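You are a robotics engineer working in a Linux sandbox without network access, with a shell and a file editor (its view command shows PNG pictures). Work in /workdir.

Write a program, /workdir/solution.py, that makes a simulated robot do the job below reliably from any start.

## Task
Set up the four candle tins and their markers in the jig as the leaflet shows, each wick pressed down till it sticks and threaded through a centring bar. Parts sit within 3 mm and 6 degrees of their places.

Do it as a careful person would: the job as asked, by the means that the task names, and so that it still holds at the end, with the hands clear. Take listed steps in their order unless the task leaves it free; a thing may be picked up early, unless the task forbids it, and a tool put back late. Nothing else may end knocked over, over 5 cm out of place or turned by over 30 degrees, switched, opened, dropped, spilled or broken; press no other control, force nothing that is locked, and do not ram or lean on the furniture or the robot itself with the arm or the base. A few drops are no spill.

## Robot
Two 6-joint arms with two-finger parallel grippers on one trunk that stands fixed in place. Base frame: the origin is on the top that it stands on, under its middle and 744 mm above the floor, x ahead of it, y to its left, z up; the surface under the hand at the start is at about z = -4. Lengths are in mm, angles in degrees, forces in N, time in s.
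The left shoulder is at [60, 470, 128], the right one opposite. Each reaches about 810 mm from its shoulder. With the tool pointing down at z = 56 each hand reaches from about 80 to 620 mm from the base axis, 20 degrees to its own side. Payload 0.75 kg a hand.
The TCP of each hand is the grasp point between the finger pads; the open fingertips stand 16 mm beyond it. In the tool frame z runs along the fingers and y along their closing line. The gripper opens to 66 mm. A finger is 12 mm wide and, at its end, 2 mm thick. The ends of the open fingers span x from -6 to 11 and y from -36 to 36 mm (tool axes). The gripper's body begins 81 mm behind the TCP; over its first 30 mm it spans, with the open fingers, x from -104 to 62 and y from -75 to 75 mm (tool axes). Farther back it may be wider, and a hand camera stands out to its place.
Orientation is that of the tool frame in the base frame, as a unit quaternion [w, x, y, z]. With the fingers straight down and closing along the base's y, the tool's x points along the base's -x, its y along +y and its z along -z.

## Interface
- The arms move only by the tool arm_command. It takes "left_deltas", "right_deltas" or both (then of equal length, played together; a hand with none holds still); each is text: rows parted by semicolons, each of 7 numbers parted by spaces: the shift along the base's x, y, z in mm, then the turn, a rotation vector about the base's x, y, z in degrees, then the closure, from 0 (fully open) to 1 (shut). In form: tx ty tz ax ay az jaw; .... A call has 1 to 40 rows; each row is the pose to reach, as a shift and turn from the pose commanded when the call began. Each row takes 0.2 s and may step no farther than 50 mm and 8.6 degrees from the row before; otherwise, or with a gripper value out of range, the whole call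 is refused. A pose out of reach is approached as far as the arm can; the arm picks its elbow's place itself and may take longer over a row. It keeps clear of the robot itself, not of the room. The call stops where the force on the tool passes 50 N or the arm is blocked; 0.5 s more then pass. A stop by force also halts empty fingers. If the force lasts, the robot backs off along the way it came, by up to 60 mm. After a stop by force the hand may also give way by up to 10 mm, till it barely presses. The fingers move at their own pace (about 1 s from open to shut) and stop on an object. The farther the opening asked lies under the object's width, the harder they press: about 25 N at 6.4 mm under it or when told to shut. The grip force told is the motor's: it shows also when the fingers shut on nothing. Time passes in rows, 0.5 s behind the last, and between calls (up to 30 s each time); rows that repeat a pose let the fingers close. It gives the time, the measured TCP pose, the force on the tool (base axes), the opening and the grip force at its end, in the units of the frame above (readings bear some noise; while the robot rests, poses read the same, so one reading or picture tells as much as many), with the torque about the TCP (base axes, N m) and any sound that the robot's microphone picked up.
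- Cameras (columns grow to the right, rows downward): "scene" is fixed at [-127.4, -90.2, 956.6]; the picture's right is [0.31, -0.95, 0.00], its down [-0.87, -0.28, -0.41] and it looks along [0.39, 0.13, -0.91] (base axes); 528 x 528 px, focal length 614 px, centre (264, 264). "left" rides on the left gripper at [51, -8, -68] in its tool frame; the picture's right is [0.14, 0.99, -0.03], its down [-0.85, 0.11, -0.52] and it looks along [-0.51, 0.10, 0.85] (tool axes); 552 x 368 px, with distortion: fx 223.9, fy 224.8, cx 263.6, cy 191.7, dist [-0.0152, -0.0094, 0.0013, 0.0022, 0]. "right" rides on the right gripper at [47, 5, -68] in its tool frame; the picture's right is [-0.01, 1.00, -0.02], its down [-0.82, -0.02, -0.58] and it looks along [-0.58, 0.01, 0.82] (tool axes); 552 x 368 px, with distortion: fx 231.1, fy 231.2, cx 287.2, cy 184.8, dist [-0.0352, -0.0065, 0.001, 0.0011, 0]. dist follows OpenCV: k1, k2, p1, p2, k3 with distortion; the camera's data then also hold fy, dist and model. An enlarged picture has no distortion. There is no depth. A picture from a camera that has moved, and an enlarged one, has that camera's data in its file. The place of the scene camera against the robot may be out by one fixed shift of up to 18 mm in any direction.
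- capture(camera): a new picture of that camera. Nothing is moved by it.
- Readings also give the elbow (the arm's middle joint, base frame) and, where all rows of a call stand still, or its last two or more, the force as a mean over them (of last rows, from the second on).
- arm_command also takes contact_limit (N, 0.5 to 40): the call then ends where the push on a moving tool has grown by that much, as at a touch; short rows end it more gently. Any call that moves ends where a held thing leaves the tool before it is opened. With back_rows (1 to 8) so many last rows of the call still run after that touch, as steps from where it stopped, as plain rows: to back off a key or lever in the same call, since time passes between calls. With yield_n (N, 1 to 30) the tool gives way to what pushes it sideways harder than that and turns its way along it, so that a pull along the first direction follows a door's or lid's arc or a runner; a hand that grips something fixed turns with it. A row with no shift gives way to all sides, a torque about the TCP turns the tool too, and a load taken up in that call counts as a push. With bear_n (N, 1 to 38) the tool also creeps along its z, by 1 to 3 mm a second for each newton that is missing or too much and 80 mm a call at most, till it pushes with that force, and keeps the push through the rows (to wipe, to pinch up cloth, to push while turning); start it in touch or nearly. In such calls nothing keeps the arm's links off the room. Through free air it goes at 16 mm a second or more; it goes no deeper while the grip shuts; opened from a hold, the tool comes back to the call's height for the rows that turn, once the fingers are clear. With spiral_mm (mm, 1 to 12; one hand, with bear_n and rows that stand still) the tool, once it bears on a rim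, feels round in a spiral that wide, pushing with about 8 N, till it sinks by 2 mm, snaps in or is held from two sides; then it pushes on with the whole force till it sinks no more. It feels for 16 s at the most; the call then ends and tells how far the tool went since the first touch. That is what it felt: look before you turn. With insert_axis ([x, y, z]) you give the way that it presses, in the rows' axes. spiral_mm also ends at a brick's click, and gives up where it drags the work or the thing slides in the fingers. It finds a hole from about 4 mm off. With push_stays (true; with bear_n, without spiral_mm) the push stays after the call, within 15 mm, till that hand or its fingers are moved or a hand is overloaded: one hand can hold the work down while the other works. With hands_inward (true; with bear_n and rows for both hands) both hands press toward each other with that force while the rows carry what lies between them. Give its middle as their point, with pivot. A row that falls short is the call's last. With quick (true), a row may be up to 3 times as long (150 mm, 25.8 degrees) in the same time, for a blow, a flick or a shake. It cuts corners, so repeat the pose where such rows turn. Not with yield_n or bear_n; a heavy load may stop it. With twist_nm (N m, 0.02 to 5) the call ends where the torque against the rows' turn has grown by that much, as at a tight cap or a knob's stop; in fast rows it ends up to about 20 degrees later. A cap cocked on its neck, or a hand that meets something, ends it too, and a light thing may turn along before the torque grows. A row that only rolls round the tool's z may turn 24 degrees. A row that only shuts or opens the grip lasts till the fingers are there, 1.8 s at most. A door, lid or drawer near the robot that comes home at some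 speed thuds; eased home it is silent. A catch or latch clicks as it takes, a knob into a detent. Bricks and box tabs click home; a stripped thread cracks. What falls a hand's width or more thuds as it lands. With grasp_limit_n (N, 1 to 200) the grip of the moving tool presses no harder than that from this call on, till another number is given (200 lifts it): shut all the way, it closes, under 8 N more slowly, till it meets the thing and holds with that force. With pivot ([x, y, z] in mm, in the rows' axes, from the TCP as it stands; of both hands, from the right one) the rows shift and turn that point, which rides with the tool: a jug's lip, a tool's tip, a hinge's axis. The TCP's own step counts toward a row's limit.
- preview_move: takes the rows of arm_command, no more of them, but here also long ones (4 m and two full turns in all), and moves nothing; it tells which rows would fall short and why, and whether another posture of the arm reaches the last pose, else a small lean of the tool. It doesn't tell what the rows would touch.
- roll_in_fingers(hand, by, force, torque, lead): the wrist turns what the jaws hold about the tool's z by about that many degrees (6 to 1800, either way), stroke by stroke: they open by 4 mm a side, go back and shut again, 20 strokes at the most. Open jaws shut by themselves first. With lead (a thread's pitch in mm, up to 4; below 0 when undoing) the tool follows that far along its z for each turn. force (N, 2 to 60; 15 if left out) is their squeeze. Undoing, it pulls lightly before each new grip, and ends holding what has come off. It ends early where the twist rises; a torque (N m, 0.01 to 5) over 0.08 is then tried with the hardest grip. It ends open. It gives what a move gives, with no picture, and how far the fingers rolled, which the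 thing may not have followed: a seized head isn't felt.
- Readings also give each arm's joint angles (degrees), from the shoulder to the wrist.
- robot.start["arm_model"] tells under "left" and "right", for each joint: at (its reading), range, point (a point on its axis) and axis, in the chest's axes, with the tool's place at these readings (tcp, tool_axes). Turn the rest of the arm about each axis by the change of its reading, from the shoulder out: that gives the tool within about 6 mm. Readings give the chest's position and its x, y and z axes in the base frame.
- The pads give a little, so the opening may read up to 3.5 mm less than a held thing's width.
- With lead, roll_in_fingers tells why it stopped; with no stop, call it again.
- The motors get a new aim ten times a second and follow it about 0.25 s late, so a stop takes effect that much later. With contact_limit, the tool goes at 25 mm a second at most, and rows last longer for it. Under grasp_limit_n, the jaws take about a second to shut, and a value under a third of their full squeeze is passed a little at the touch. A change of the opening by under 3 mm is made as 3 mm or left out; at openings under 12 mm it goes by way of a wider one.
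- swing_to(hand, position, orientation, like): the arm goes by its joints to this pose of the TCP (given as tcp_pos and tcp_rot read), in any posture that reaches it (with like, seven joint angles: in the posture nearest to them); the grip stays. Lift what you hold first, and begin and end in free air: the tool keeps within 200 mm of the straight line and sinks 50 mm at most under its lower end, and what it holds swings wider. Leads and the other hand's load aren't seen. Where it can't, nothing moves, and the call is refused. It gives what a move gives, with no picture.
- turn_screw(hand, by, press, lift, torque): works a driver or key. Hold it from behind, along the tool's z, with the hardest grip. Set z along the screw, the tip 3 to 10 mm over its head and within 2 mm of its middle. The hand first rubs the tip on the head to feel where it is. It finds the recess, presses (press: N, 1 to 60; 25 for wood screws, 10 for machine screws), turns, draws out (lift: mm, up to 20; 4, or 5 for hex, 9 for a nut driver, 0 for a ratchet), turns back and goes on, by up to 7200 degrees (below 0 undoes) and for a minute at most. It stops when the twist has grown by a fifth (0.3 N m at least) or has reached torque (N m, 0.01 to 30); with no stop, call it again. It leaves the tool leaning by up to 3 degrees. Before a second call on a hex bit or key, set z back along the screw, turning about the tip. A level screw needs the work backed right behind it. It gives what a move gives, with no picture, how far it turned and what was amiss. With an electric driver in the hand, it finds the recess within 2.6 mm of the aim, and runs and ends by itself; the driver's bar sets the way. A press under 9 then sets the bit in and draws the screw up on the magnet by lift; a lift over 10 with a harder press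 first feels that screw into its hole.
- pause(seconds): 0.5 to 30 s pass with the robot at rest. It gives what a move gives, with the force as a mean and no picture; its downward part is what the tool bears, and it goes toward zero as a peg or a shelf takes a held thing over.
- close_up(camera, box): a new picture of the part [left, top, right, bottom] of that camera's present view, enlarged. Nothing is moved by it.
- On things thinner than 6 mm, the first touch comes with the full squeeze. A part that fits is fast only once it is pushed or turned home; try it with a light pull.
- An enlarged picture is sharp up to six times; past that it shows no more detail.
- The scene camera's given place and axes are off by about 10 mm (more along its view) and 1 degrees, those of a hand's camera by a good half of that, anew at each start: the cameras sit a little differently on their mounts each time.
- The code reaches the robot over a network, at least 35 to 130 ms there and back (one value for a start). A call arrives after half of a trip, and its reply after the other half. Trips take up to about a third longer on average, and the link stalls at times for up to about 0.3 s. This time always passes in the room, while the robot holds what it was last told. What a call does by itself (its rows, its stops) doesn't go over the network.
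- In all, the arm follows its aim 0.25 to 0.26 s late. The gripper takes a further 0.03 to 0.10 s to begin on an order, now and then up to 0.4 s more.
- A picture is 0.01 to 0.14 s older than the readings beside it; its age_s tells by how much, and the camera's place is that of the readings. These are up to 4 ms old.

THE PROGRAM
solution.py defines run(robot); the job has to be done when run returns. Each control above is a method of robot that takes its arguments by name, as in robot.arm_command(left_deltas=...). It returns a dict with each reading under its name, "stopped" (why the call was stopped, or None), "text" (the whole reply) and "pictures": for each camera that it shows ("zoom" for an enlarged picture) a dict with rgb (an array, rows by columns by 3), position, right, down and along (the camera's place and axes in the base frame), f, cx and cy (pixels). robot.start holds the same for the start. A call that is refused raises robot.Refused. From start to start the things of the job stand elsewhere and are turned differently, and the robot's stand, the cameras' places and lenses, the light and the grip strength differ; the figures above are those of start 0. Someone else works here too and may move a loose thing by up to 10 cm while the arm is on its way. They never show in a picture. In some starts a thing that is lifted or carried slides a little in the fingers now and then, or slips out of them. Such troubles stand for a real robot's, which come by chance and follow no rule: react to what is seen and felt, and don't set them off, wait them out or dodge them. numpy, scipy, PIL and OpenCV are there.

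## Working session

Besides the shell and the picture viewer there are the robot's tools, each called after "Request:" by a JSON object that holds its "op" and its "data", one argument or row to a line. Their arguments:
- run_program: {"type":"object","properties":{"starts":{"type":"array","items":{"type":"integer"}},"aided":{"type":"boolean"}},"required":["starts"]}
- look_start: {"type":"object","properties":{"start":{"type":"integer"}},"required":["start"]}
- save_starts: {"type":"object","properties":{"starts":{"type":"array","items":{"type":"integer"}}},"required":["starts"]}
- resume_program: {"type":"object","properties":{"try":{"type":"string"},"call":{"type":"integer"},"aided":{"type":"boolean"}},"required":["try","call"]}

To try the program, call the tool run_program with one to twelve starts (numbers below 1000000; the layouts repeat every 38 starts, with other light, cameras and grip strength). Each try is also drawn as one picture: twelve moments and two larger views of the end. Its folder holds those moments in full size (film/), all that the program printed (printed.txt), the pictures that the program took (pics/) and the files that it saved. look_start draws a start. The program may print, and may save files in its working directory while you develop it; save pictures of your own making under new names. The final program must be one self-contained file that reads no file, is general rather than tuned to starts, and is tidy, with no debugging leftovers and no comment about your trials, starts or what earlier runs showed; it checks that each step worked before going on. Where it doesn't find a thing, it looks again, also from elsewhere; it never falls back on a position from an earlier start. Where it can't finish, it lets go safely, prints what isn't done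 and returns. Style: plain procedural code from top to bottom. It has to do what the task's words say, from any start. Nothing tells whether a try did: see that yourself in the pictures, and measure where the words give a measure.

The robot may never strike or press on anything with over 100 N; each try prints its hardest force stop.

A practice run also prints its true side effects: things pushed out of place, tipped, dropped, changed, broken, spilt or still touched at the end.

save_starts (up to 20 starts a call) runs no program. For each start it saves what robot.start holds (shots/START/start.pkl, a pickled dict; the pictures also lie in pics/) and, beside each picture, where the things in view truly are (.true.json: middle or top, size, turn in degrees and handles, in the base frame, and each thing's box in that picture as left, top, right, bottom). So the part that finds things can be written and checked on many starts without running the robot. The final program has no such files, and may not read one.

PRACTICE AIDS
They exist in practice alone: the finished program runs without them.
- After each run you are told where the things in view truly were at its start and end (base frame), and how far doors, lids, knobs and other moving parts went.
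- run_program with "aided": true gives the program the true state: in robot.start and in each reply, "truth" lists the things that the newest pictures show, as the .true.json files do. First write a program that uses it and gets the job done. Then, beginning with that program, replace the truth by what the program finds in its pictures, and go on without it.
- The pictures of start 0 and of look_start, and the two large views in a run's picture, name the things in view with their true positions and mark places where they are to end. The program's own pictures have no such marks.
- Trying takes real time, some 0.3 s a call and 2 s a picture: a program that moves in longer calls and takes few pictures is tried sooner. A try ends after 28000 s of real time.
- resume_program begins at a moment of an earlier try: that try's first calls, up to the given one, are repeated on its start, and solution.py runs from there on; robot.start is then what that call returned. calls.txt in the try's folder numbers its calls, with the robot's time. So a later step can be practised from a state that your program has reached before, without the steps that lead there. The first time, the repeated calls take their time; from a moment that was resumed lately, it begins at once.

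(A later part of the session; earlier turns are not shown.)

```bash
cd /workdir && sed -n 1,480p solution.py
```

```text
"""Sets up four candle tins in the wicking jig, with their wicks, centring bars and scent markers.

The arms are first calibrated on the jig with their own cameras. All things are then found by fitting
their shapes to the edges in the hands' pictures. Each part is looked at before it is gripped, while it
is held and after it has been let go; one that has moved or slipped is sought and taken again.
"""
import cv2
import numpy as np
from numpy.linalg import inv, norm
from scipy.linalg import block_diag
from scipy.ndimage import gaussian_filter
from scipy.optimize import least_squares
from scipy.spatial import ConvexHull
from scipy.spatial.transform import Rotation

# Lengths are in mm and angles in degrees. Poses are 4 x 4 matrices, often stacked.
HANDS = ("left", "right")
SIDE = {"left": -1, "right": 1}
OTHER = {"left": "right", "right": "left"}
UP = np.array([0.0, 0.0, 1.0])
ARMS = {}    # for each hand: joint readings, motor aims, grip and calibration
WORLD = {}   # the robot, and what has been found out about the table and the things on it


# ---------------------------------------------------------------- geometry

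def shift(x=0.0, y=0.0, z=0.0):
    place = np.stack(np.broadcast_arrays(x, y, z), -1)
    pose = np.tile(np.eye(4), place.shape[:-1] + (1, 1))
    pose[..., :3, 3] = place
    return pose


def turn(axis, angle):
    angle = np.radians(angle)
    i, j = {"x": (1, 2), "y": (2, 0), "z": (0, 1)}[axis]
    pose = np.tile(np.eye(4), np.shape(angle) + (1, 1))
    pose[..., i, i] = pose[..., j, j] = np.cos(angle)
    pose[..., j, i] = np.sin(angle)
    pose[..., i, j] = -np.sin(angle)
    return pose


def to_pose(vector):
    """The pose of a shift and a rotation vector."""
    pose = shift(*vector.T[:3])
    pose[..., :3, :3] = Rotation.from_rotvec(vector[..., 3:], degrees=True).as_matrix()
    return pose


def to_vector(pose):
    return np.concatenate([pose[..., :3, 3], Rotation.from_matrix(pose[..., :3, :3]).as_rotvec(degrees=True)], -1)


def carry(pose, points):
    """Points of a pose's own frame, in the frame that the pose is given in."""
    points = np.asarray(points, float)
    if points.ndim == 1:
        return pose[..., :3, :3] @ points + pose[..., :3, 3]
    return points @ np.swapaxes(pose[..., :3, :3], -1, -2) + pose[..., None, :3, 3]


def unit(vectors):
    return vectors / (norm(vectors, axis=-1, keepdims=True) + 1e-9)


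def angle_between(a, b):
    return np.degrees(np.arccos(np.clip(np.sum(unit(a) * unit(b), -1), -1, 1)))


def heading(vector):
    return np.degrees(np.arctan2(vector[..., 1], vector[..., 0]))


def level(pose, height):
    return shift(*pose[:2, 3], height) @ turn("z", heading(pose[:3, 0]))


def pointing(yaw, pitch=0.0, roll=0.0):
    """A tool orientation: fingers down, leaning by pitch toward yaw, the camera looking that way."""
    return turn("z", yaw) @ turn("x", roll) @ turn("y", 180 - np.asarray(pitch))


# ---------------------------------------------------------------- the arms

UPPER_ARM, FOREARM, HAND, ELBOW_KINK = 305.85, 300.0, 199.8, 11.227
JOINT_LOW = np.array([-120, -55, 24, -140, 14, -168])
JOINT_HIGH = np.array([120, 66, 158, 140, 121, 168])
SAG = np.array([0, 0.16, 0.16, 0.4, 0.43, 0])             # degrees for each N m of weight
PLAY = np.array([0.34, 0.12, 0.32, 0.14, 0.12, 0.31])     # degrees that friction holds a joint back
PLAY_PER_LOAD = np.array([0, 0.089, 0.038, 0, 0.06, 0])


def links(joints):
    """The frames at shoulder, elbow, wrist (before and after its bend) and TCP, from the shoulder."""
    q = np.moveaxis(np.asarray(joints), -1, 0)
    shoulder = turn("z", q[0]) @ turn("y", q[1] + ELBOW_KINK)
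    elbow = shoulder @ shift(z=UPPER_ARM) @ turn("y", q[2] - ELBOW_KINK)
    wrist = elbow @ shift(z=FOREARM) @ turn("z", q[3])
    palm = wrist @ turn("y", q[4]) @ turn("z", q[5])
    return shoulder, elbow, wrist, palm, palm @ shift(z=HAND)


def joint_axes(joints):
    """A point on each joint's axis, and its direction."""
    shoulder, elbow, wrist, palm, _ = links(joints)
    points = np.array([frame[:3, 3] for frame in (shoulder, shoulder, elbow, wrist, wrist, wrist)])
    return points, np.array([[0, 0, 1], shoulder[:3, 1], elbow[:3, 1], elbow[:3, 2], wrist[:3, 1], palm[:3, 2]])


def levers(joints, point):
    """How far a point on the hand goes for a degree of each joint (6 x 3)."""
    points, axes = joint_axes(joints)
    return np.radians(np.cross(axes, point - points))


def weight_torque(joints):
    """The torque in N m that the arm's own weight puts on each joint."""
    _, elbow, _, palm, _ = links(joints)
    masses = ((2, 0.8, elbow[:3, 3] * 0.67), (3, 0.75, carry(elbow, [0, 0, 165])), (6, 0.8, carry(palm, [-15, 0, 95])))
    return sum(np.degrees(levers(joints, centre)[:, 2]) * -9.81e-3 * mass * (np.arange(6) < count)
               for count, mass, centre in masses)


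def tool_pose(hand, joints=None):
    """Where the tool truly is at these joint readings."""
    arm = ARMS[hand]
    return arm["base"] @ links((arm["joints"] if joints is None else joints) + arm["offsets"])[-1]


def joints_for(hand, tool):
    """The joint readings that put the tool there. Out of reach, the elbow comes out straight."""
    arm = ARMS[hand]
    tool = inv(arm["base"]) @ tool
    wrist = carry(tool, [0, 0, -HAND])
    stretch = (np.sum(wrist ** 2, -1) - UPPER_ARM ** 2 - FOREARM ** 2) / (2 * UPPER_ARM * FOREARM)
    bend = np.arccos(np.clip(stretch, -1, 1))
    lean = angle_between(wrist, UP) - np.degrees(np.arctan2(FOREARM * np.sin(bend), UPPER_ARM + FOREARM * np.cos(bend)))
    bend = np.degrees(bend)
    rest = turn("y", -lean - bend) @ turn("z", -heading(wrist)) @ tool
    return np.stack([heading(wrist), lean - ELBOW_KINK, bend + ELBOW_KINK, heading(rest[..., :3, 2]),
                     np.degrees(np.arccos(np.clip(rest[..., 2, 2], -1, 1))),
                     heading(rest[..., 2, :2] * [-1, 1])], -1) - arm["offsets"]


def joint_margin(joints):
    return np.minimum(joints - JOINT_LOW, JOINT_HIGH - joints).min(-1)


def take_readings(reply):
    """Keeps the joint readings, made finer by the TCP reading, and the openings, and listens for a wick's pad."""
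    WORLD["stuck"] |= "snap" in reply["text"]
    for hand, arm in ARMS.items():
        joints = np.delete(reply[hand + "_joint angles"], 2) * arm["signs"]
        tcp = links(joints)[-1][:3, 3]
        lever = levers(joints, tcp)
        miss = np.array(reply[hand + "_tcp_pos"]) - arm["shoulder"] - tcp
        arm["joints"] = joints + lever @ np.linalg.solve(lever.T @ lever + 10 * np.eye(3), miss)
        arm["width"] = reply[hand + "_width"]


def aim_for(hand, joints, way):
    """The motor aims that bring the joints there against weight and friction, moving the given way."""
    load = weight_torque(joints)
    return joints - SAG * load + way * (PLAY + PLAY_PER_LOAD * abs(load)) + ARMS[hand]["bias"]


def command(control, **arguments):
    """Calls one of the robot's moving controls. Gives its reply, or None if it was refused."""
    try:
        reply = getattr(WORLD["robot"], control)(**arguments)
    except WORLD["robot"].Refused:
        return None
    take_readings(reply)
    return reply


def anchor(hand):
    """Commands the present pose outright, since rows count from a command that can't be read."""
    arm = ARMS[hand]
    arm["aim"] = aim_for(hand, arm["joints"], 0)
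    tool = links(arm["aim"])[-1]
    command("swing_to", hand=hand, position=(tool[:3, 3] + arm["shoulder"]).tolist(),
            orientation=np.roll(Rotation.from_matrix(tool[:3, :3]).as_quat(), 1).tolist(),
            like=np.insert(arm["aim"] * arm["signs"], 2, 0).tolist())


def send(hand, aims):
    """Plays a list of motor aims. False if the robot broke the move off."""
    arm = ARMS[hand]
    steps = [arm["aim"]]
    for aim in aims:
        step = to_vector(inv(links(steps[-1])[-1]) @ links(aim)[-1])
        count = int(max(norm(step[:3]) / 46, norm(step[3:]) / 8.2)) + 1
        steps.extend(np.linspace(steps[-1], aim, count + 1)[1:])
    for first in range(1, len(steps), 40):
        origin = links(steps[first - 1])[-1]
        rows = [np.r_[tool[:3, 3] - origin[:3, 3], to_vector(tool @ inv(origin))[3:], arm["jaw"]]
                for tool in links(steps[first:first + 40])[-1]]
        text = "; ".join(" ".join(f"{value:.3f}" for value in row) for row in rows)
        reply = command("arm_command", **{hand + "_deltas": text})
        if reply is None or reply["stopped"] or "out of reach" in reply["text"]:
            anchor(hand)
            return False
    arm["aim"] = steps[-1]
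    return True


def follow(hand, path, rest=0, learn=True):
    """Moves through a list of joint readings and stays at the last for some rows."""
    arm = ARMS[hand]
    start = arm["joints"]
    ways = np.clip(np.diff([start, *path], axis=0) / 0.03, -1, 1)
    aims = [aim_for(hand, joints, way) for joints, way in zip(path, ways)]
    if not send(hand, aims + aims[-1:] * rest):
        return False
    if learn:
        arm["bias"] = arm["bias"] + 0.15 * np.clip(path[-1] - arm["joints"], -0.4, 0.4) * abs(ways[-1])
    return True


def timed(hand, corners, pace):
    """A joint path through the corners, one entry a row, that starts and ends gently."""
    fine = np.concatenate([np.linspace(a, b, 20) for a, b in zip(corners, corners[1:])])
    tools = tool_pose(hand, fine)
    turns = Rotation.from_matrix(tools[:, :3, :3])
    rows = np.maximum(norm(np.diff(tools[:, :3, 3], axis=0), axis=1) / pace,
                      np.degrees((turns[1:] * turns[:-1].inv()).magnitude()) / 7.2)
    rows = np.r_[0, np.cumsum(rows + 1e-6)]
    count = int(rows[-1] + 1.2 * min(rows[-1], 1)) + 1
    speed = np.minimum(1, 0.35 * np.minimum(np.arange(count) + 1.5, np.arange(count, 0, -1)))
    moments = np.cumsum(speed) / speed.sum() * rows[-1]
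    return list(np.stack([np.interp(moments, rows, column) for column in fine.T], -1))


def glide(hand, tool, pace=12.0, learn=True):
    """Moves the TCP in a straight line."""
    start = tool_pose(hand)
    step = to_vector(inv(start) @ tool)
    corners = joints_for(hand, np.array([start @ to_pose(step * part) for part in np.linspace(0, 1, 6)]))
    if joint_margin(corners).min() < -5:
        return False
    return follow(hand, timed(hand, corners, pace), learn=learn)


def set_grip(hand, opening):
    """Opens or shuts the fingers, with the aims in the middle of the joints' play so that the arm stays."""
    arm = ARMS[hand]
    arm["jaw"] = float(np.clip(1 - opening / 66, 0, 1))
    rows = 3 + int(abs(arm["width"] - opening) / 12)
    return send(hand, [aim_for(hand, arm["joints"], 0)] * rows)


def wake(robot):
    """Sets up the records of the world and the arms from the first readings."""
    WORLD.clear()
    WORLD.update(robot=robot, things=[], surveyed=False, stuck=False, dice=np.random.default_rng(0))
    WORLD.update(scale=0.96, table=-4.0)   # first guesses; the calibration measures both
    for hand in HANDS:
        shoulder = np.array(robot.start["arm_model"][hand]["point"][1]) + np.round(robot.start["chest position"])
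        sign = SIDE[hand]
        ARMS[hand] = dict(shoulder=shoulder, signs=np.array([sign, 1, 1, sign, 1, sign]), base=shift(*shoulder),
                          offsets=np.zeros(6), lens_error=np.eye(4), bias=np.zeros(6), jaw=0.0, held=None)
    take_readings(robot.start)
    for hand, arm in ARMS.items():
        picture = robot.start["pictures"][hand]
        arm["mount"] = inv(tool_pose(hand)) @ given_pose(picture)
        arm["lens"] = dict(f=picture["f"], centre=np.array([picture["cx"], picture["cy"]]),
                           size=np.array(picture["rgb"].shape[1::-1]))
        anchor(hand)


# ---------------------------------------------------------------- pictures

def given_pose(picture):
    pose = shift(*picture["position"])
    pose[:3, :3] = Rotation.from_matrix(np.c_[picture["right"], picture["down"], picture["along"]]).as_matrix()
    return pose


def camera_pose(hand, tool):
    return tool @ ARMS[hand]["mount"] @ ARMS[hand]["lens_error"]


def project(view, points):
    seen = carry(inv(view["pose"]), points)
    return seen[..., :2] / np.maximum(seen[..., 2:], 1) * view["f"] + view["centre"]


def inside(view, pixels, border=2):
    return ((pixels >= border) & (pixels <= view["size"] - 1 - border)).all(-1)


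def sample(image, pixels):
    """The image's values at an array of pixel positions."""
    flat = np.float32(pixels).reshape(-1, 2)
    padded = np.pad(flat, ((0, 1000 - len(flat) % 1000), (0, 0))).reshape(-1, 1000, 2)
    values = cv2.remap(image, padded, None, cv2.INTER_LINEAR, borderMode=cv2.BORDER_REPLICATE)
    return values.reshape((-1,) + image.shape[2:])[:len(flat)].reshape(pixels.shape[:-1] + image.shape[2:])


def shoot(hand, points, margin):
    """An enlarged picture of the points, with a margin in mm round them, and the camera's true pose."""
    arm = ARMS[hand]
    tool = tool_pose(hand)
    whole = dict(arm["lens"], pose=camera_pose(hand, tool))
    points = np.reshape(points, (-1, 3))
    pixels = np.clip(project(whole, points), 0, whole["size"])
    half = np.ptp(pixels, axis=0) / 2 + margin * whole["f"] / max(carry(inv(whole["pose"]), points)[:, 2].mean(), 40)
    half = whole["size"] * np.clip((half / whole["size"]).max(), 1 / 12, 1 / 2)
    middle = np.clip((pixels.min(0) + pixels.max(0)) / 2, half, whole["size"] - half)
    window = np.r_[middle - half, middle + half].round().astype(int).tolist()
    picture = WORLD["robot"].close_up(camera=hand, box=window)["pictures"]["zoom"]
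    mount = inv(shift(*arm["shoulder"]) @ links(arm["joints"])[-1]) @ given_pose(picture)
    return dict(rgb=np.float32(picture["rgb"]), f=picture["f"], centre=np.array([picture["cx"], picture["cy"]]) - 0.5,
                size=np.array(picture["rgb"].shape[1::-1]), pose=tool @ mount @ arm["lens_error"], slack=0.01,
                joints=arm["joints"], mount=mount, screens=finger_solids(tool, arm["width"]) + other_arm_solids(hand))


# ---------------------------------------------------------------- convex solids, for clearance and sight

def solid(*corners):
    """The convex hull of groups of corners, with planes that bound it from many sides."""
    corners = np.concatenate(corners)
    hull = ConvexHull(corners)
    fan = turn("z", np.arange(16) * 22.5)[:, :3, 0]
    normals = np.concatenate([hull.equations[:, :3]] + [np.roll(fan, count, 1) for count in range(3)])
    normals = np.unique(normals.round(3) + 0.0, axis=0)
    middle = (corners.min(0) + corners.max(0)) / 2
    return dict(corners=corners[hull.vertices], normals=normals, reach=(corners @ normals.T).max(0),
                middle=middle, radius=norm(corners - middle, axis=1).max())


def box(xs, ys, zs):
    return np.stack(np.meshgrid(xs, ys, zs), -1).reshape(-1, 3) * 1.0


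def lathe(*profile):
    """Corners round the z axis, from pairs of radius and height."""
    return np.concatenate([carry(turn("z", np.arange(16) * 22.5), [radius, 0, z]) for radius, z in profile])


def beyond(body, points):
    """How far the points lie outside each plane of a solid."""
    return points @ body["normals"].T - body["reach"]


def gaps(movers, obstacles, most=40.0):
    """The least distance between two lists of placed solids, for each pose of the first list."""
    least = np.full(len(movers[0][1]), most)
    middles = np.array([carry(poses, body["middle"]) for body, poses in movers])
    radii = np.array([[body["radius"]] for body, _ in movers])
    for other, place in obstacles:
        near = norm(middles - carry(place, other["middle"]), axis=2) - radii - other["radius"] < least
        near &= least > -5
        near[near] = beyond(other, carry(inv(place), middles[near])).max(1) < (least + radii)[near]
        for (body, poses), chosen in zip(movers, near):
            if chosen.any():
                relative = inv(place) @ poses[chosen]
                gap = np.maximum(beyond(other, carry(relative, body["corners"])).min(1).max(1),
                                 beyond(body, carry(inv(relative), other["corners"])).min(1).max(1))
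                least[chosen] = np.minimum(least[chosen], gap)
    return least


def hidden(eyes, points, obstacles):
    """Which of the lines from eyes to points pass through a placed solid."""
    eyes, points = np.broadcast_arrays(eyes, points)
    rays, result = unit(points - eyes), np.zeros(len(points), bool)
    for body, place in obstacles:
        offset = carry(place, body["middle"]) - eyes
        near = np.sum(offset ** 2, 1) - np.sum(offset * rays, 1) ** 2 < body["radius"] ** 2
        if near.any():
            start, end = beyond(body, carry(inv(place), [eyes[near], points[near]]))
            cut = start / np.where(start == end, 1e-9, start - end)
            result[near] |= np.where(start >= end, cut, 0).max(1) < np.where(start < end, cut, 1).min(1)
    return result


# The finger's y counts from its pad. Then come the fingers' rail, the camera, its bracket and the motor.
FINGER = solid(box((-1.5, 9), (0, 2.2), 16), box((-7.5, 12.5), (1.2, 9.5), 0), box((-22, 20), (4, 25), -33),
               box((-28, 29), (6, 27), -50), box((-21, 21), (7, 27), -81))
PALM = [solid(box((-24, 30), (-75, 75), (-81, -110)), box(-39, (-35, 35), (-81, -110))),
        solid(box((30, 66), (-22, 22), (-66, -102))),
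        solid(box((-120, -40), (-28, 28), (-93, -142))),
        solid(box((-42, 30), (-38, 38), (-110, -235)))]
UPPER_ARM_BODY = solid(box((-35, 35), (-50, 50), 0), box((-90, 30), (-50, 50), 330))
FOREARM_BODY = solid(box((-28, 28), (-42, 42), (0, 320)))
ARM_FOOT = [solid(box((-228, 106), (-111, 111), (-20, 1))), solid(lathe((106, 0), (106, 10))),
            solid(lathe((70, 0), (70, 85), (50, 175))), solid(box((-205, -70), (-60, 60), (0, 55)))]
POLE = [solid(lathe((56, -20), (56, 20), (30, 60))), solid(lathe((26, 0), (26, 900)))]
TABLE = solid(box((-300, 900), (-900, 900), (-100, 0)))
WALL = solid(box((0, 400), (-1200, 1200), (-100, 1200)))
# Where the parts and the leaflet may stand; the hands keep out of there till the table has been surveyed.
UNSEEN = [(solid(box((-100, 600), (-500, 500), (0, 85))), shift()),
          (solid(box((420, 700), (-280, 380), 0), box((560, 700), (-280, 380), 270)), shift())]


def finger_solids(tools, opening):
    return [(FINGER, tools @ np.diag([1, side, 1, 1]) @ shift(y=opening / 2)) for side in (1, -1)]


def arm_solids(hand, joints, opening):
    shoulder, elbow, _, _, tool = (ARMS[hand]["base"] @ frame for frame in links(joints + ARMS[hand]["offsets"]))
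    gripper = finger_solids(tool, opening) + [(body, tool) for body in PALM]
    return gripper + [(FOREARM_BODY, elbow), (UPPER_ARM_BODY, shoulder)]


def other_arm_solids(hand):
    return arm_solids(OTHER[hand], ARMS[OTHER[hand]]["joints"], ARMS[OTHER[hand]]["width"])


def thing_solids(kind, pose):
    """A thing as a list of placed solids: pairs of a solid and its pose."""
    key = "solids", kind, WORLD["scale"]
    if key not in WORLD:
        WORLD[key] = [solid(corners * scale_of(kind)) for corners in CORNERS[kind]]
    return [(body, pose) for body in WORLD[key]]


def standing_solids(*kinds):
    return [placed for thing in WORLD["things"] if not kinds or thing["kind"] in kinds
            for placed in thing_solids(thing["kind"], thing["pose"])]


def fixed_solids():
    return ([(TABLE, shift(z=WORLD["table"]))] + [(body, shift()) for body in POLE]
            + [(body, shift(*arm["base"][:2, 3])) for arm in ARMS.values() for body in ARM_FOOT])


def wall_solids():
    """Where the wall may be: it runs just behind the leaflet's stand, perhaps a little askew either way."""
    place, askew = (things("leaflet")[0]["pose"] @ shift(185), 5) if things("leaflet") else (shift(635), 8)
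    return [(WALL, place @ turn("z", angle)) for angle in (-askew, askew)]


def surroundings(*without):
    """The solids that may be in a hand's way, or in the way of its sight."""
    solids = fixed_solids()
    for thing in WORLD["things"]:
        if not any(thing is other for other in without):
            solids += thing_solids("tin wall" if thing["kind"] == "tin" else thing["kind"], thing["pose"])
    return solids


def clearance(hand, joints, opening, held=None, without=None):
    """How far the fingers and their load keep from everything else in each posture. The rest needs more room."""
    movers, obstacles = arm_solids(hand, joints, opening), surroundings(without) + other_arm_solids(hand)
    obstacles += wall_solids() + ([] if WORLD["surveyed"] else UNSEEN)
    load = thing_solids(held["kind"], movers[2][1] @ held["hold"]) if held else []
    least = np.minimum(gaps(movers[:2] + load, obstacles), gaps(movers[2:-1], obstacles, 46.0) - 6)
    for body, frames in movers[-2:]:
        own = [(part, inv(frames) @ poses) for part, poses in movers[2:5] + load]
        least = np.minimum(least, 3 * gaps(own, [(body, shift())], 20.0) - 15)
    return least


# ---------------------------------------------------------------- the kit's shapes

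# Sizes are those of a kit of scale 1; the scale of the kit at hand is measured.
# The jig's frame lies in the middle of its top, with x toward the marker holes.
JIG_HALF = np.array([115.0, 85.0])
JIG_HEIGHT, POCKET_RADIUS, POCKET_DEPTH, HOLE_RADIUS = 30.0, 28.1, 11.6, 5.1
POCKETS = [(x, y) for y in (45, -45) for x in (-70, 20)]
HOLES = [(88, 45), (88, -45)]
BOARD_HALF, BOARD_HEIGHT = np.array([95.0, 125.0]), 18.0
# A part's frame lies in its middle, with z up as it sits in the jig. Each kind is a list of convex pieces.
BAR_FOOT = np.r_[box((14.5, 21), (-6.5, 6.5), -8), box((14.5, 23.8), (-6.5, 6.5), -3)]
CORNERS = {
    "tin": [lathe((25, -21), (27.3, -19), (27.6, 21))],
    "tin wall": [carry(turn("z", angle + np.array([0, 22.5, 45])), box((26, 27.6), 0, (-21, 21))).reshape(-1, 3)
                 for angle in range(0, 360, 45)],
    "marker": [lathe((9.5, -7.5), (11, -6), (11, 14.3), (8, 18.5)), lathe((3, -18.5), (4.7, -16.5), (4.7, -7.5))],
    "wick": [lathe((1.4, -36.5), (1.4, 38)), lathe((7.5, -38), (7.5, -36.5))],
    "bar": [np.r_[box((-36, 36), (-9, 9), -3), box((-36, 36), (-9, 9), 8)], BAR_FOOT, BAR_FOOT * [-1, 1, 1]],
    "jig": [box((-115, 115), (-85, 85), (-JIG_HEIGHT, 0))],
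    "board": [box((-95, 95), (-125, 125), (-BOARD_HEIGHT, 0))],
    "leaflet": [np.r_[box((0, 193), (-210, 210), 0), box(141, (-210, 210), 265)]],
}
```

```bash
cd /workdir && sed -n 750,1345p solution.py
```

```text
# ---------------------------------------------------------------- getting about, and looking

SAFE_HEIGHT = 125   # over the table; there the fingers pass over any part, even one that has been moved unseen


def route_cost(hand, corners):
    """The length of a joint path, with a surcharge where it passes close to things. Infinite if it's blocked."""
    arm = ARMS[hand]
    if joint_margin(np.array(corners[1:])).min() < -2:
        return np.inf
    path = np.concatenate([np.linspace(a, b, int(norm((b - a) * [3, 3, 3, 1.5, 1.5, 1]) / 6) + 2)
                           for a, b in zip(corners, corners[1:])])
    free = clearance(hand, path, arm["width"], arm["held"])
    tcps = tool_pose(hand, path)[:, :3, 3]
    needed = np.minimum(*(free[end] - 3 + 0.1 * np.maximum(norm(tcps - tcps[end], axis=1) - 60, 0) for end in (0, -1)))
    if (free < np.minimum(needed, 15)).any():
        return np.inf
    skimming = norm(np.diff(tcps[:, :2], axis=0), axis=1) @ (tcps[1:, 2] < WORLD["table"] + SAFE_HEIGHT)
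    return len(path) + np.sum(np.maximum(32 - free, 0) ** 2) / 25 + skimming / 2


def travel(hand, tool, pace=38):
    """Takes the tool to a pose by a free way. False if there is none, or if the move was broken off."""
    start, end = ARMS[hand]["joints"], joints_for(hand, tool)
    rises, falls = ([joints_for(hand, shift(z=z) @ pose) for z in (40, 80, 130)] for pose in (tool_pose(hand), tool))
    routes = [[start, end]]
    costs = [route_cost(hand, routes[0])]
    if costs[0] > norm((end - start) * [3, 3, 3, 1.5, 1.5, 1]) / 6 + 6:
        routes += [[start, via, end] for via in rises + falls] + [[start, a, b, end] for a in rises for b in falls]
        costs = [route_cost(hand, route) for route in routes]
    if np.isinf(min(costs)):
        vias = np.linspace((start + end) / 2, joints_for(hand, parking(hand)), 100)
        vias += WORLD["dice"].normal([0, -10, 0, 0, 0, 0], [15, 15, 20, 15, 15, 30], vias.shape)
        routes = [[start, *rises[count % 4:][:1], via, *falls[count // 4 % 4:][:1], end]
                  for count, via in enumerate(vias)]
        costs = [route_cost(hand, route) for route in routes]
    if np.isinf(min(costs)):
        return False
    route = routes[np.argmin(costs)]
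    return follow(hand, [row for leg in zip(route, route[1:]) for row in timed(hand, leg, pace)], rest=1)


def viewpoints(hand, target, nearest, farthest, count):
    """Random postures, well clear of things, in which the hand's camera sees the target past the fingers."""
    arm = ARMS[hand]
    least, most = [-170, -48, -22, -0.45, -0.3, nearest], [170, 18, 22, -0.28, 0.3, farthest]
    yaw, pitch, roll, up, side, distance = WORLD["dice"].uniform(least, most, (12 * count, 6)).T
    ahead = carry(arm["mount"], unit(np.c_[side, up, np.ones(len(up))]) * distance[:, None])
    tools = shift(*target) @ pointing(heading(target - arm["shoulder"]) + yaw, pitch, roll) @ shift(*-ahead.T)
    joints = joints_for(hand, tools)
    high = tool_pose(hand, joints)[:, 2, 3] > WORLD["table"] + SAFE_HEIGHT
    joints = joints[high & (joint_margin(joints) > 3)][:count]
    return joints[clearance(hand, joints, 66) > 35]


def face(hand, target, earlier, distance, slant=33):
    """Brings the camera to see a place from a side other than that of the earlier views. False if there's no way."""
    joints = viewpoints(hand, target, 0.85 * distance, 1.35 * distance, 400)
    eyes = camera_pose(hand, tool_pose(hand, joints))[:, :3, 3]
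    askew = abs(angle_between(eyes - target, UP) - slant)
    apart = [angle_between(eyes - target, view["pose"][:3, 3] - target) for view in earlier]
    novelty = np.min([np.full(len(eyes), 48), *apart], 0)
    merit = novelty - 0.8 * np.maximum(askew - 7, 0) - 0.08 * norm(joints - ARMS[hand]["joints"], axis=1)
    merit -= 40 * hidden(eyes, target + 45 * unit(eyes - target), surroundings() + other_arm_solids(hand))
    return any(travel(hand, tool_pose(hand, joints[index])) for index in np.argsort(-merit)[:4])


def nearer_hand(point):
    return min(HANDS, key=lambda hand: norm(point - ARMS[hand]["shoulder"]))


def parking(hand):
    """A tool pose to the side, from where the camera watches the middle of the table."""
    return shift(240, -370 * SIDE[hand], 200) @ pointing(75 * SIDE[hand], 12)


def park(*hands):
    for hand in hands:
        if norm(joints_for(hand, parking(hand)) - ARMS[hand]["joints"]) > 8:
            travel(hand, parking(hand))


def look_round(target, margin, count, distance=230):
    """Pictures of a place from several sides, by the nearer hand."""
    hand, views = nearer_hand(target), []
    park(OTHER[hand])
    for _ in range(count):
        if face(hand, target, views, distance):
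            views.append(shoot(hand, target, margin))
    return views


# ---------------------------------------------------------------- finding the jig, and calibrating on it

CALIBRATION_VIEWS = 14
# How far the joints' zeros, the camera on its mount and the arm's foot may be off.
ARM_ERRORS = np.array([1.2, 0.7, 0.7, 3, 2, 3, 6, 6, 9, 0.5, 0.5, 0.5, 4, 4, 1.5, 0.6, 0.6])


def jig_corners():
    return carry(WORLD["jig"], rectangle(JIG_HALF * WORLD["scale"]))


def from_above(view, image, frame, half, step):
    """The image as it would look from straight above the frame's x-y plane, and where it is known."""
    x, y = np.meshgrid(np.arange(-half, half + 1, step), np.arange(-half, half + 1, step))
    points = carry(frame, np.c_[x.ravel(), y.ravel(), 0 * x.ravel()])
    pixels = project(view, points)
    return sample(image, pixels).reshape(x.shape), (inside(view, pixels) & ~screened(view, points)).reshape(x.shape)


def best_rectangle(image, frame, step, half_size, yaws):
    """The pose of the rectangle for which the image is brightest just inside its border and darkest just outside."""
    count = int(norm(half_size + 12) / step)
    grid = np.stack(np.meshgrid(*[np.arange(-count, count + 1) * step] * 2), -1)
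    results = []
    for yaw in yaws:
        outside = (abs(grid @ turn("z", yaw)[:2, :2]) - half_size).max(-1)
        inner, outer = (outside > -18) & (outside <= 0), (outside > 0) & (outside < 12)
        scores = cv2.filter2D(np.float32(image), -1, np.float32(inner / inner.sum() - outer / outer.sum()),
                              borderType=cv2.BORDER_CONSTANT)
        _, score, _, place = cv2.minMaxLoc(scores)
        results.append((score, frame @ shift(*(np.array(place) - len(image) // 2) * step) @ turn("z", yaw)))
    return max(results, key=lambda result: result[0])[1]


def spot_jig(view, guess, half, yaws, least_share=0.66):
    """The jig's pose in one view, sought round a guess, or None."""
    red, green, blue = np.moveaxis(cv2.GaussianBlur(view["rgb"], (0, 0), 1), -1, 0)
    wood, known = from_above(view, 2.5 * red - green - blue, guess, half, 3)
    if known.sum() < 2000:
        return None
    low, high = np.percentile(wood[known], (20, 96))
    wood = np.clip((wood - low) / (high - low + 1) * 4 - 2, -1, 1) * known
    pose = best_rectangle(wood, guess, 3, JIG_HALF * WORLD["scale"], yaws)
    fits = [fit("jig", pose @ turn("z", flip), [view], (14, 9, 6, 3, 2, 1, 1))
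            for flip in ((0, 180) if np.ptp(yaws) > 90 else (0,))]
    pose, share = max(fits, key=lambda result: result[1])
    return pose if share > least_share else None


def find_jig():
    """Looks over the table from high up, with either hand and from several places, till the jig is seen."""
    for pitch, swing in ((14, 0), (0, 0), (26, 0), (14, 25), (14, -25), (32, 15)):
        for hand in HANDS:
            yaw = (62 + swing) * SIDE[hand]
            travel(hand, shift(*ARMS[hand]["shoulder"][:2], 280) @ turn("z", yaw) @ shift(x=440) @ pointing(0, pitch))
            middle = shift(300, 40, WORLD["table"] + JIG_HEIGHT)
            WORLD["jig"] = spot_jig(shoot(hand, middle[:3, 3], 300), middle, 330, np.arange(0, 180, 4))
            park(hand)
            if WORLD["jig"] is not None:
                return True
    return False


def calibration_poses(hand):
    """Tool poses that look at the jig, each as unlike the earlier ones as it can be."""
    low, high = [-130, -35, -20, -0.3, -0.3, 200], [130, 25, 20, 0.0, 0.3, 340]
    yaw, pitch, roll, up, side, distance = np.random.default_rng(0).uniform(low, high, (6000, 6)).T
    centre = WORLD["jig"][:3, 3]
    target = ARMS[hand]["mount"][:3, 3] + unit(np.c_[up, side, np.ones(len(up))]) * distance[:, None]
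    tools = shift(*centre) @ pointing(heading(centre - ARMS[hand]["shoulder"]) + yaw, pitch, roll) @ shift(*-target.T)
    wrists = carry(tools, [0, 0, -150])
    tools = tools[(joint_margin(joints_for(hand, tools)) > 3) & (tools[:, 2, 3] > 125)
                  & (abs(tools[:, 0, 3] - 275) < 145) & (abs(wrists[:, 0] - 285) < 135)]
    joints = joints_for(hand, tools)
    joints = (joints - joints.mean(0)) / joints.std(0)
    chosen = [norm(joints, axis=1).argmin()]
    while len(chosen) < 28:
        chosen.append(norm(joints[:, None] - joints[chosen], axis=2).min(1).argmax())
    first = sorted(chosen[1:CALIBRATION_VIEWS], key=lambda index: joints[index, 5])
    return tools[chosen[:1] + first + chosen[CALIBRATION_VIEWS:]]


def calibration_misses(values, sightings, jig):
    """Takes on the values for jig, scale and arms, and tells how well the sightings then agree."""
    WORLD.update(jig=jig @ shift(*values[:3]) @ turn("z", values[3]), scale=1 + values[4] / 100)
    misses = [values[5:]]
    for hand, errors in zip(HANDS, values[5:].reshape(2, -1) * ARM_ERRORS):
        arm = ARMS[hand]
        arm.update(offsets=errors[:6], lens_error=to_pose(errors[6:12]),
                   base=shift(*arm["shoulder"]) @ to_pose(np.r_[errors[12:], 0]))
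        joints, mounts, seen = map(np.array, zip(*sightings[hand]))
        seen[:, :3, 3] *= WORLD["scale"]
        miss = inv(WORLD["jig"]) @ tool_pose(hand, joints) @ mounts @ arm["lens_error"] @ seen
        miss = np.c_[miss[:, :3, 3], Rotation.from_matrix(miss[:, :3, :3]).as_rotvec(degrees=True)]
        misses.append((miss / [0.2, 0.2, 0.2, 0.07, 0.07, 0.03]).ravel())
    return np.concatenate(misses)


def calibrate():
    """Looks at the jig from many sides to learn the arms' true geometry and the kit's scale."""
    jig = WORLD["jig"] = level(WORLD["jig"], WORLD["table"] + JIG_HEIGHT)
    sightings = {hand: [] for hand in HANDS}
    for hand in HANDS:
        for tool in calibration_poses(hand):
            if len(sightings[hand]) < CALIBRATION_VIEWS and travel(hand, tool):
                view = shoot(hand, jig_corners(), 25)
                pose = spot_jig(view, WORLD["jig"], 210, np.arange(-9, 10, 3))
                if pose is not None:
                    WORLD["jig"] = pose
                    seen = inv(view["pose"]) @ pose
                    seen[:3, 3] /= WORLD["scale"]
                    sightings[hand].append((view["joints"], view["mount"], seen))
        park(hand)
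        WORLD["jig"] = jig
        if len(sightings[hand]) < 8:
            return False
    values = least_squares(calibration_misses, np.zeros(39), method="lm", args=(sightings, jig)).x
    values = least_squares(calibration_misses, values, loss="cauchy", f_scale=3, x_scale="jac", args=(sightings, jig)).x
    misses = calibration_misses(values, sightings, jig)
    WORLD["table"] = WORLD["jig"][2, 3] - JIG_HEIGHT * WORLD["scale"]
    return np.percentile(abs(misses), 80) < 3 and abs(values[5:]).max() < 6


# ---------------------------------------------------------------- finding the things on the table

# For each sort of part: how many there are, the weights of log red, green and blue in which it stands out
# from what lies round it, and its width and length. The last word of a sort is its kind.
SORTS = {
    "gold tin": (2, (0.7, 0, -0.7), 56, 56),
    "black tin": (2, (0.7, -1.8, 0.5), 56, 56),
    "purple marker": (1, (0.3, -1, 0.7), 22, 30),
    "yellow marker": (1, (0, 0.8, -0.8), 22, 30),
    "bar": (4, (1.4, -1.55, 0), 20, 72),
    "wick": (4, (0.8, 0.5, -0.4), 3, 76),
}
# How far a rough match may be off, along and about the thing's own axes.
LEEWAY = {"tin": (4, 4, 4, 10, 10, 0.1), "marker": (4, 4, 4, 12, 12, 0.1), "wick": (4, 4, 4, 6, 6, 0.1),
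          "bar": (4, 4, 4, 14, 7, 7), "board": (10, 10, 1, 0.3, 0.3, 4), "leaflet": (10, 10, 1, 0.3, 0.3, 3)}
# For things that are sought by their outlines from afar: how many there are, the orientations and heights to
# try, the width of a cell, the step within it, and the share of the edges that has to be met.
SWEEPS = {
    "leaflet": (1, turn("z", np.arange(-18, 19, 3)), 0, 170, 10, 0.5),
    "board": (2, turn("z", np.arange(0, 180, 5)), BOARD_HEIGHT, 170, 10, 0.55),
    "standing tin": (4, np.eye(4), (21, 39), 40, 4, 0.42),
    "standing wick": (4, np.eye(4), (38, 55, 68), 40, 3, 0.38),
    "lying wick": (4, turn("z", np.arange(0, 360, 10)) @ turn("y", 94.6), (4, 22, 34), 40, 3, 0.5),
    "lying bar": (4, turn("z", np.arange(0, 360, 10))[:, None] @ turn("x", [0, 90, 180]), (8, 38, 66), 40, 3, 0.45),
}
GOOD_SHARE = 0.47   # the same share, from close by
# The middles of the tiles in which the table is pictured, and of the cells in which it is searched.
TILES = [(150, 130), (420, 130), (420, 390), (150, 390), (150, -110), (420, -110), (420, -350), (150, -350)]
WHOLE_TABLE = box(np.arange(20, 600, 40), np.arange(-460, 550, 40), 0)
FAR_SIDE, BOTH_SIDES = box((415, 585), (-120, 50, 220), 0), box((235, 405), (-290, -120, 220, 390), 0)


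def things(*sorts):
    return [thing for thing in WORLD["things"] if thing["sort"] in sorts or thing["kind"] in sorts]


def loose(*sorts):
    return [thing for thing in things(*sorts) if "seat" not in thing]


def missing(sort):
    return len(things(sort)) < SORTS[sort][0]


def forget(thing):
    WORLD["things"] = [other for other in WORLD["things"] if other is not thing]


def over_jig(points, border=0):
    return (abs(carry(inv(WORLD["jig"]), points)[..., :2]) < JIG_HALF * WORLD["scale"] + border).all(-1)


def warmth_of(kind, pose, views):
    """How much more red, or for a marker green, than blue a part shows, as a log ratio."""
    points = carry(pose, lathe((20, 10), (12, 0), (20, -10)) if kind == "tin" else lathe((6, 12), (6, 0)))
    colours = np.concatenate([sample(view["rgb"], project(view, points))[
        inside(view, project(view, points)) & ~screened(view, points)] for view in views] + [[(1, 1, 1)]])
    red, green, blue = np.log(colours.T + 3)
    return np.percentile((red if kind == "tin" else green) - blue, 70)


def is_plain(kind, pose, views):
    """Any straight edge suits a bar or a wick, so much of it has to show, and more still of a wick that isn't pale."""
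    screens, least = surroundings(), 27
    if kind == "wick":
        line = carry(pose, box(0, 0, np.arange(-24, 35, 4)))
        pale = [sample(contrast(view, kind), project(view, line))[~screened(view, line, screens)] for view in views]
        least += 15 * (sum(np.sum(values > 0.4) > max(0.6 * len(values), 3) for values in pale) < 2)
    return agreement(kind, pose, shift([0]), views, 0.8, screens)[0] > least
< truncated lines 285-319 >
... pose, views))
    if kind == "tin":
        thing["sort"] = "gold tin" if thing["warmth"] > 0.5 else "black tin"
    if kind == "marker":
        thing["sort"] = "yellow marker" if thing["warmth"] > 0.3 else "purple marker"
    WORLD["things"].append(thing)
    sort_tins()
    return thing


def ranked(kind, finds, views, screens):
    """The finds, by how well they suit the views. A tin's rim looks like its bottom, so upside down needs proof."""
    poses = np.reshape([pose for pose, _ in finds], (-1, 4, 4))
    merits = np.ravel([agreement(kind, pose, shift([0]), views, 0.8, screens) for pose in poses])
    doubts = np.array([kind == "tin" and pose[2, 2] < -0.5 and not is_shut(pose, views) for pose in poses])
    return [finds[index] for index in np.lexsort([14 * len(views) * doubts - merits, ~is_free(kind, poses)])]


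def sweep(what, views, places):
    """Seeks things by their outlines in square cells round the places, till none is missing. Gives the new ones."""
    kind, (count, turns, heights, cell, step, least_share) = what.split()[-1], SWEEPS[what]
    known = len(things(kind))
    if known >= count or len(places) == 0:
        return []
    steps, screens = np.arange(-cell / 2, cell / 2, step), surroundings()
    moves = shift(*box(steps, steps, np.multiply(heights, WORLD["scale"])).T)
    poses = (shift(*places.T[:2], WORLD["table"])[:, None] @ turns.reshape(-1, 4, 4)).reshape(-1, 4, 4)
    merits = np.array([agreement(kind, pose, inv(pose) @ moves @ pose, views, step - 1, stride=2) for pose in poses])
    poses = (moves[merits.argmax(1)] @ poses)[np.argsort(-merits.max(1))]
    poses = poses[is_free(kind, shift(z=15) @ poses)][:40]
    finds = [track(kind, pose, views, LEEWAY[kind], screens) for pose in poses]
    for pose, share in ranked(kind, finds, views, screens):
        if share > least_share and len(things(kind)) < count:
            note(kind, pose, views)
    return things(kind)[known:]


def attitudes(kind):
    """Orientations spread over all the ways in which a part may lie."""
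    if kind == "bar":
        poses = [turn("z", yaw) @ turn("y", pitch) @ turn("x", roll) for yaw in range(0, 180, 12)
                 for pitch in (-26, -13, 0, 13, 26) for roll in (-90, -25, 0, 25, 90, 180)]
        return np.r_[poses, turn("z", np.arange(0, 360, 20)) @ turn("y", 90)]
    step = {"tin": 18, "marker": 22.5, "wick": 10}[kind]
    tilts = np.arange(0, 121 if kind == "wick" else 181, step)
    return np.array([turn("z", yaw) @ turn("y", tilt) for tilt in tilts
                     for yaw in np.linspace(0, 360, int(360 / step * np.sin(np.radians(tilt))) + 1, False)])


def identify(kind, place, views):
    """Seeks a part near a place, whichever way it lies, and notes it. The best match is also tried flipped and flat."""
    screens = surroundings()
    views = [view for view in views if inside(view, project(view, place), 15) and not screened(view, place[None])[0]]
    views = sorted(views, key=lambda view: norm(view["pose"][:3, 3] - place) / view["f"])[:5]
    if len(views) < 2:
        return None
    moves = box(*[np.arange(-32, 33, 4)] * 3)
    moves = moves[norm(moves / {"bar": (22, 15, 15), "wick": (15, 15, 34)}.get(kind, 17), axis=1) < 1]
    rough = rough_matches(kind, views, shift(*place) @ attitudes(kind), shift(*moves.T), 4)
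    rough = rough[np.argsort(~is_free(kind, shift(z=3) @ rough), kind="stable")[:14]]
    finds = [track(kind, pose, views, LEEWAY[kind], screens) for pose in rough]
    pose, _ = ranked(kind, finds, views, screens)[0]
    twins = pose @ turn("x", [0, 90, 180, 270] if kind == "bar" else [0, 180, 180])
    for pose in np.r_[twins, rough_matches(kind, views, twins, shift(*moves.T / 2), 3)]:
        finds.append(track(kind, pose, views, LEEWAY[kind], screens))
    pose, _ = ranked(kind, finds, views, screens)[0]
    flat = pose @ to_pose(np.r_[0, 0, 0, np.degrees(np.cross(pose[2, :3].round(), pose[2, :3]))])
    finds.append(track(kind, flat, views, (3, 3, 3, 1, 1, 1), screens))
    pose, share = ranked(kind, finds, views, screens)[0]
    return note(kind, pose, views) if share > GOOD_SHARE else None


def contrast(view, sort):
    """How much each pixel stands out in the way that this sort of part does, from 0 to 1; nan where it can't tell."""
    _, weights, width, _ = SORTS[sort]
    image = cv2.GaussianBlur(np.log(view["rgb"] + 5) @ np.float32(weights), (0, 0), 1)
    size = int((2 * width + 8) * view["f"] / (1.2 * view["pose"][2, 3])) + 3
    image = cv2.morphologyEx(image, cv2.MORPH_TOPHAT, np.ones((size, size), np.uint8))
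    image = np.clip(cv2.dilate(image - np.median(image), None) / 0.4, 0, 1)
    image[covered(view, fixed_solids()[1:3] + standing_solids("leaflet"))] = np.nan
    return image


def hunt(sort, views, middle, radius):
    """Takes a close look wherever the views agree on the colour of a sort of part, till none is missing."""
    if not missing(sort):
        return
    _, _, width, length = SORTS[sort]
    steps = np.array([3, 3, 4] if sort == "wick" else [5, 5, 5])
    low = np.r_[np.maximum(middle[:2] - radius, (-80, -540)), WORLD["table"] + 3]
    high = np.r_[np.minimum(middle[:2] + radius, (660, 560)), WORLD["table"] + 80]
    places = np.stack(np.meshgrid(*map(np.arange, low, high, steps), indexing="ij"), -1)
    total, seen = np.zeros((2,) + places.shape[:3], np.float32)
    for view in views:
        pixels = project(view, places)
        shown = inside(view, pixels)
        values = sample(np.log(contrast(view, sort) + 0.1), pixels[shown])
        total[shown] += np.nan_to_num(values)
        seen[shown] += np.isfinite(values)
    votes = np.maximum(np.exp((total - 1) / (seen + 0.5)) - 0.25, 0) * (seen > 1)
    votes = np.maximum(votes - 1.5 * gaussian_filter(votes, (0.9 * width + 6) / steps * [1, 1, 0]), 0)
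    known, failed = (surroundings() if sort == "wick" else standing_solids(*LEEWAY, "jig") + fixed_solids()), 0
    while missing(sort) and failed < 8:
        for body, pose in known:
            near = (votes > 0) & (norm(places - carry(pose, body["middle"]), axis=-1) < body["radius"] + 20)
            gap = beyond(body, carry(inv(pose), places[near])).max(1)
            votes[near] *= gap > 1 if body["radius"] > 100 else np.clip((gap - 4) / min(width, 16), 0, 1)
        blurred = gaussian_filter(votes, np.array([length / 4, length / 4, width / 5 + 2]) / steps, mode="constant")
        if blurred.max() <= 0:
            break
        place = places[np.unravel_index(blurred.argmax(), votes.shape)]
        found = identify(sort.split()[-1], place, look_round(place, 65, 3))
        known = thing_solids(found["kind"], found["pose"]) if found else []
        if not found:
            votes[norm(places - place, axis=-1) < length / 2] = 0
            failed += 1


def examine(part):
    """Takes a close look at a part. Gives it as it lies now, or None if it isn't there."""
    views = look_round(part["pose"][:3, 3], 65, 3)
    forget(part)
    return identify(part["kind"], part["pose"][:3, 3], views)


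def find_parts(views, middle, radius):
    """Seeks the missing parts round a place, by outline and by colour. At the jig a bar's colour hardly stands out."""
    cells = WHOLE_TABLE[norm((WHOLE_TABLE - middle)[:, :2], axis=1) < radius]
    for what in ("standing tin", "standing wick", "lying wick"):
        for part in sweep(what, views, cells):
            examine(part)
    for sort in SORTS:
        hunt(sort, views, middle, radius)
    for part in sweep("lying bar", views, cells[over_jig(cells, 35)]):
        examine(part)


def survey():
    """Looks over the whole table and finds anew what lies outside the jig. True if nothing is missing."""
    views = [view for x, y in TILES for view in look_round(np.array([x, y, WORLD["table"] + 25]), 150, 3, 320)]
    if not things("leaflet"):
        views += look_round(np.array([560, 50, WORLD["table"] + 60]), 300, 3, 380)
    for thing in loose("board", *SORTS):
        forget(thing)
    sweep("leaflet", views, FAR_SIDE)
    sweep("board", views, BOTH_SIDES)
    find_parts(views, np.zeros(3), 800)
    return len(things("leaflet", "board")) == 3 and not any(missing(sort) for sort in SORTS)


def seek(sort, place):
    """Looks for a part that has gone from a place: first round there, then everywhere."""
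    place = np.r_[place[:2], WORLD["table"] + 25]
    find_parts(look_round(place, 150, 4, 300), place, 180)
    if missing(sort):
        survey()


# ---------------------------------------------------------------- planning grips

PAD_X, FINGERTIP = 3.7, 16.0     # the middle of the fingers' ends in the tool frame
HOVER = 58.0                     # how far over a grip or a release the straight way down begins
# Where a part may be gripped: x and z of the spot, the closing line's turn about x, how far the
# fingertips pass the spot, the part's width there, and how much worse that grip is than the best.
GRIP_SPOTS = {
    "tin": [(0, 10, 0, 5, 55, 0), (0, 0, 0, 5, 55, 1)],
    "marker": [(0, 9, 0, 5, 22, 0), (0, 6, 0, 2, 22, 1)],
    "wick": [(0, 27, 0, 6, 2.8, 0), (0, -8, 0, 0.5, 2.8, 3), (0, -20, 0, 1, 2.8, 3), (0, 33, 0, 1, 2.8, 6)],
    "bar": [(x, 0.5, 0, 1.5, 18, abs(x) / 16) for x in (0, -12, 12, -24, 24, -33, 33)]
           + [(x, 2.5, roll, 3, 11, 1) for x in (-32, 0, 32) for roll in (-90, 90)],
}
# How a part may be put down in between: tipped about an axis by an angle, and then turned within a span.
RESTS = {
    "tin": [("y", 0, 1), ("y", 90, 360)],
    "marker": [("y", 0, 1), ("y", 90, 360)],
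    "wick": [("y", 0, 1), ("y", 94.6, 360)],
    "bar": [("y", 0, 180), ("y", 90, 360), ("x", 90, 360), ("x", 180, 180)],
}
REGRIP_COST = 12.0


def grips(kind):
    """The ways to hold a part: the tool's poses in the part's frame, the widths and the costs."""
    scale, found = WORLD["scale"], []
    for x, z, roll, depth, width, cost in GRIP_SPOTS[kind]:
        tools = (shift(x * scale, 0, z * scale) @ turn("x", roll) @ pointing(0, np.arange(-180, 180, 10))
                 @ shift(-PAD_X, 0, depth - FINGERTIP))
        fitting = gaps(finger_solids(tools, width * scale + 1), thing_solids(kind, shift())) > 0
        found += [(tool, width * scale, cost) for tool in tools[fitting]]
    return map(np.array, zip(*found))


def spins(kind):
    """The turns that leave a part looking the same."""
    return turn("z", np.arange(0, 360, 180 if kind == "bar" else 10))


def backed(tools, distance):
    """The tool drawn back: upward, as far as that is square to the closing line."""
    closing = tools[..., :3, 1]
    return shift(*(distance * unit(UP - closing * closing[..., 2:])).T) @ tools


def tool_costs(hand, tools, widths, without=None):
    """How awkward it is to grip or release a part with each of these tool poses. Infinite where it can't be done."""
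    shape, tools = tools.shape[:-2], tools.reshape(-1, 4, 4)
    openings = np.broadcast_to(widths, shape).ravel() + 5
    lean = angle_between(tools[:, :3, 2], -UP)
    costs = np.where(lean < 64, (lean / 30) ** 2 + 10 * tools[:, 2, 1] ** 2, np.inf)
    for distance, room in ((0, 8), (HOVER, 15), (20, 8)):
        left = np.flatnonzero(np.isfinite(costs))
        joints = joints_for(hand, backed(tools[left], distance))
        margin = joint_margin(joints)
        costs[left] += np.where(margin > 1, np.maximum(1 - margin / 12, 0) ** 2, np.inf)
        left, joints = left[margin > 1], joints[margin > 1]
        free = clearance(hand, joints, openings[left], without=without)
        costs[left] += np.where(free > 0, 6 * np.maximum(1 - free / room, 0) ** 2, np.inf)
    return costs.reshape(shape)


def opening_for(hand, tool, width, without=None):
    """The opening that shares the room fairly between the fingers' inner and outer sides."""
    openings = np.minimum(width + np.arange(5, 16, 2), 66)
    free = clearance(hand, np.tile(joints_for(hand, tool), (len(openings), 1)), openings, without=without)
    return openings[np.argmin(np.exp((width - openings) / 4) + np.exp(-free / 2))]


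def grip_costs(kind, poses, tools, widths, without=None):
    """The costs for each pose of a part, each hand, each grip and each spin."""
    tools = poses[:, None, None] @ spins(kind) @ tools[:, None]
    return np.stack([tool_costs(hand, tools, widths[:, None], without) for hand in HANDS], 1)


def rests(kind):
    """Poses in which a part may be put down for a new grip, at free spots of the table and the boards."""
    spots = box(np.arange(60, 520, 20), np.arange(-340, 341, 20), WORLD["table"])
    for board in things("board"):
        upon = (abs(carry(inv(board["pose"]), spots)[:, :2]) < BOARD_HALF * WORLD["scale"] - 45).all(1)
        spots[upon, 2] = board["pose"][2, 3]
    room = gaps([(solid(lathe((42, 8), (42, 80))), shift(*spots.T))], fixed_solids()[1:] + standing_solids(), 50.0)
    chosen = []
    for index in np.argsort(abs(spots[:, 1]) - 3 * room):
        if room[index] > 4 and len(chosen) < 6 and all(norm(spots[index] - spot) > 130 for spot in chosen):
            chosen.append(spots[index])
    poses = np.concatenate([turn("z", np.arange(0, span, 30)) @ turn(axis, angle) for axis, angle, span in RESTS[kind]])
    poses[:, 2, 3] = -carry(poses, np.concatenate(CORNERS[kind]))[..., 2].min(1) * WORLD["scale"]
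    return (shift(*np.reshape(chosen, (-1, 3)).T)[:, None] @ poses).reshape(-1, 4, 4)


def plan(parts, seat):
    """Chooses which of the parts to take toward a seat, and how, by way of new grips where that is needed.

    Gives the next move: the part, the hand, the part's pose in the tool frame (hold), the grip's width, the part's
    poses before and after, and whether that is the seat (final). Gives None if there's no way.
    """
    kind = parts[0]["kind"]
    tools, widths, extras = grips(kind)
    taking = np.concatenate([grip_costs(kind, part["pose"][None], tools, widths, part) for part in parts])
    taking += extras[:, None]
    targets = seat[None]
    putting = onward = grip_costs(kind, targets, tools, widths)
    if (taking.min(3) + onward.min(3)).min() > 1.5 * REGRIP_COST:
        targets = np.r_[targets, rests(kind)]
        putting = np.r_[putting, grip_costs(kind, targets[1:], tools, widths)]
        remaining = np.r_[0, np.full(len(targets) - 1, np.inf)]
        for _ in range(4):
            onward = putting + remaining[:, None, None, None]
            remaining[1:] = REGRIP_COST + (putting[1:].min(3) + extras + onward.min((0, 3))).min((1, 2))
    total = taking + onward.min((0, 3))[..., None]
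    if np.isinf(total.min()):
        return None
    part, hand, grip, spin = np.unravel_index(total.argmin(), total.shape)
    target, twist = np.unravel_index(onward[:, hand, grip].argmin(), onward[:, hand, grip].shape)
    return dict(part=parts[part], kind=kind, hand=HANDS[hand], hold=inv(tools[grip]), width=widths[grip],
                start=parts[part]["pose"] @ spins(kind)[spin], goal=targets[target] @ spins(kind)[twist],
                final=target == 0)
```

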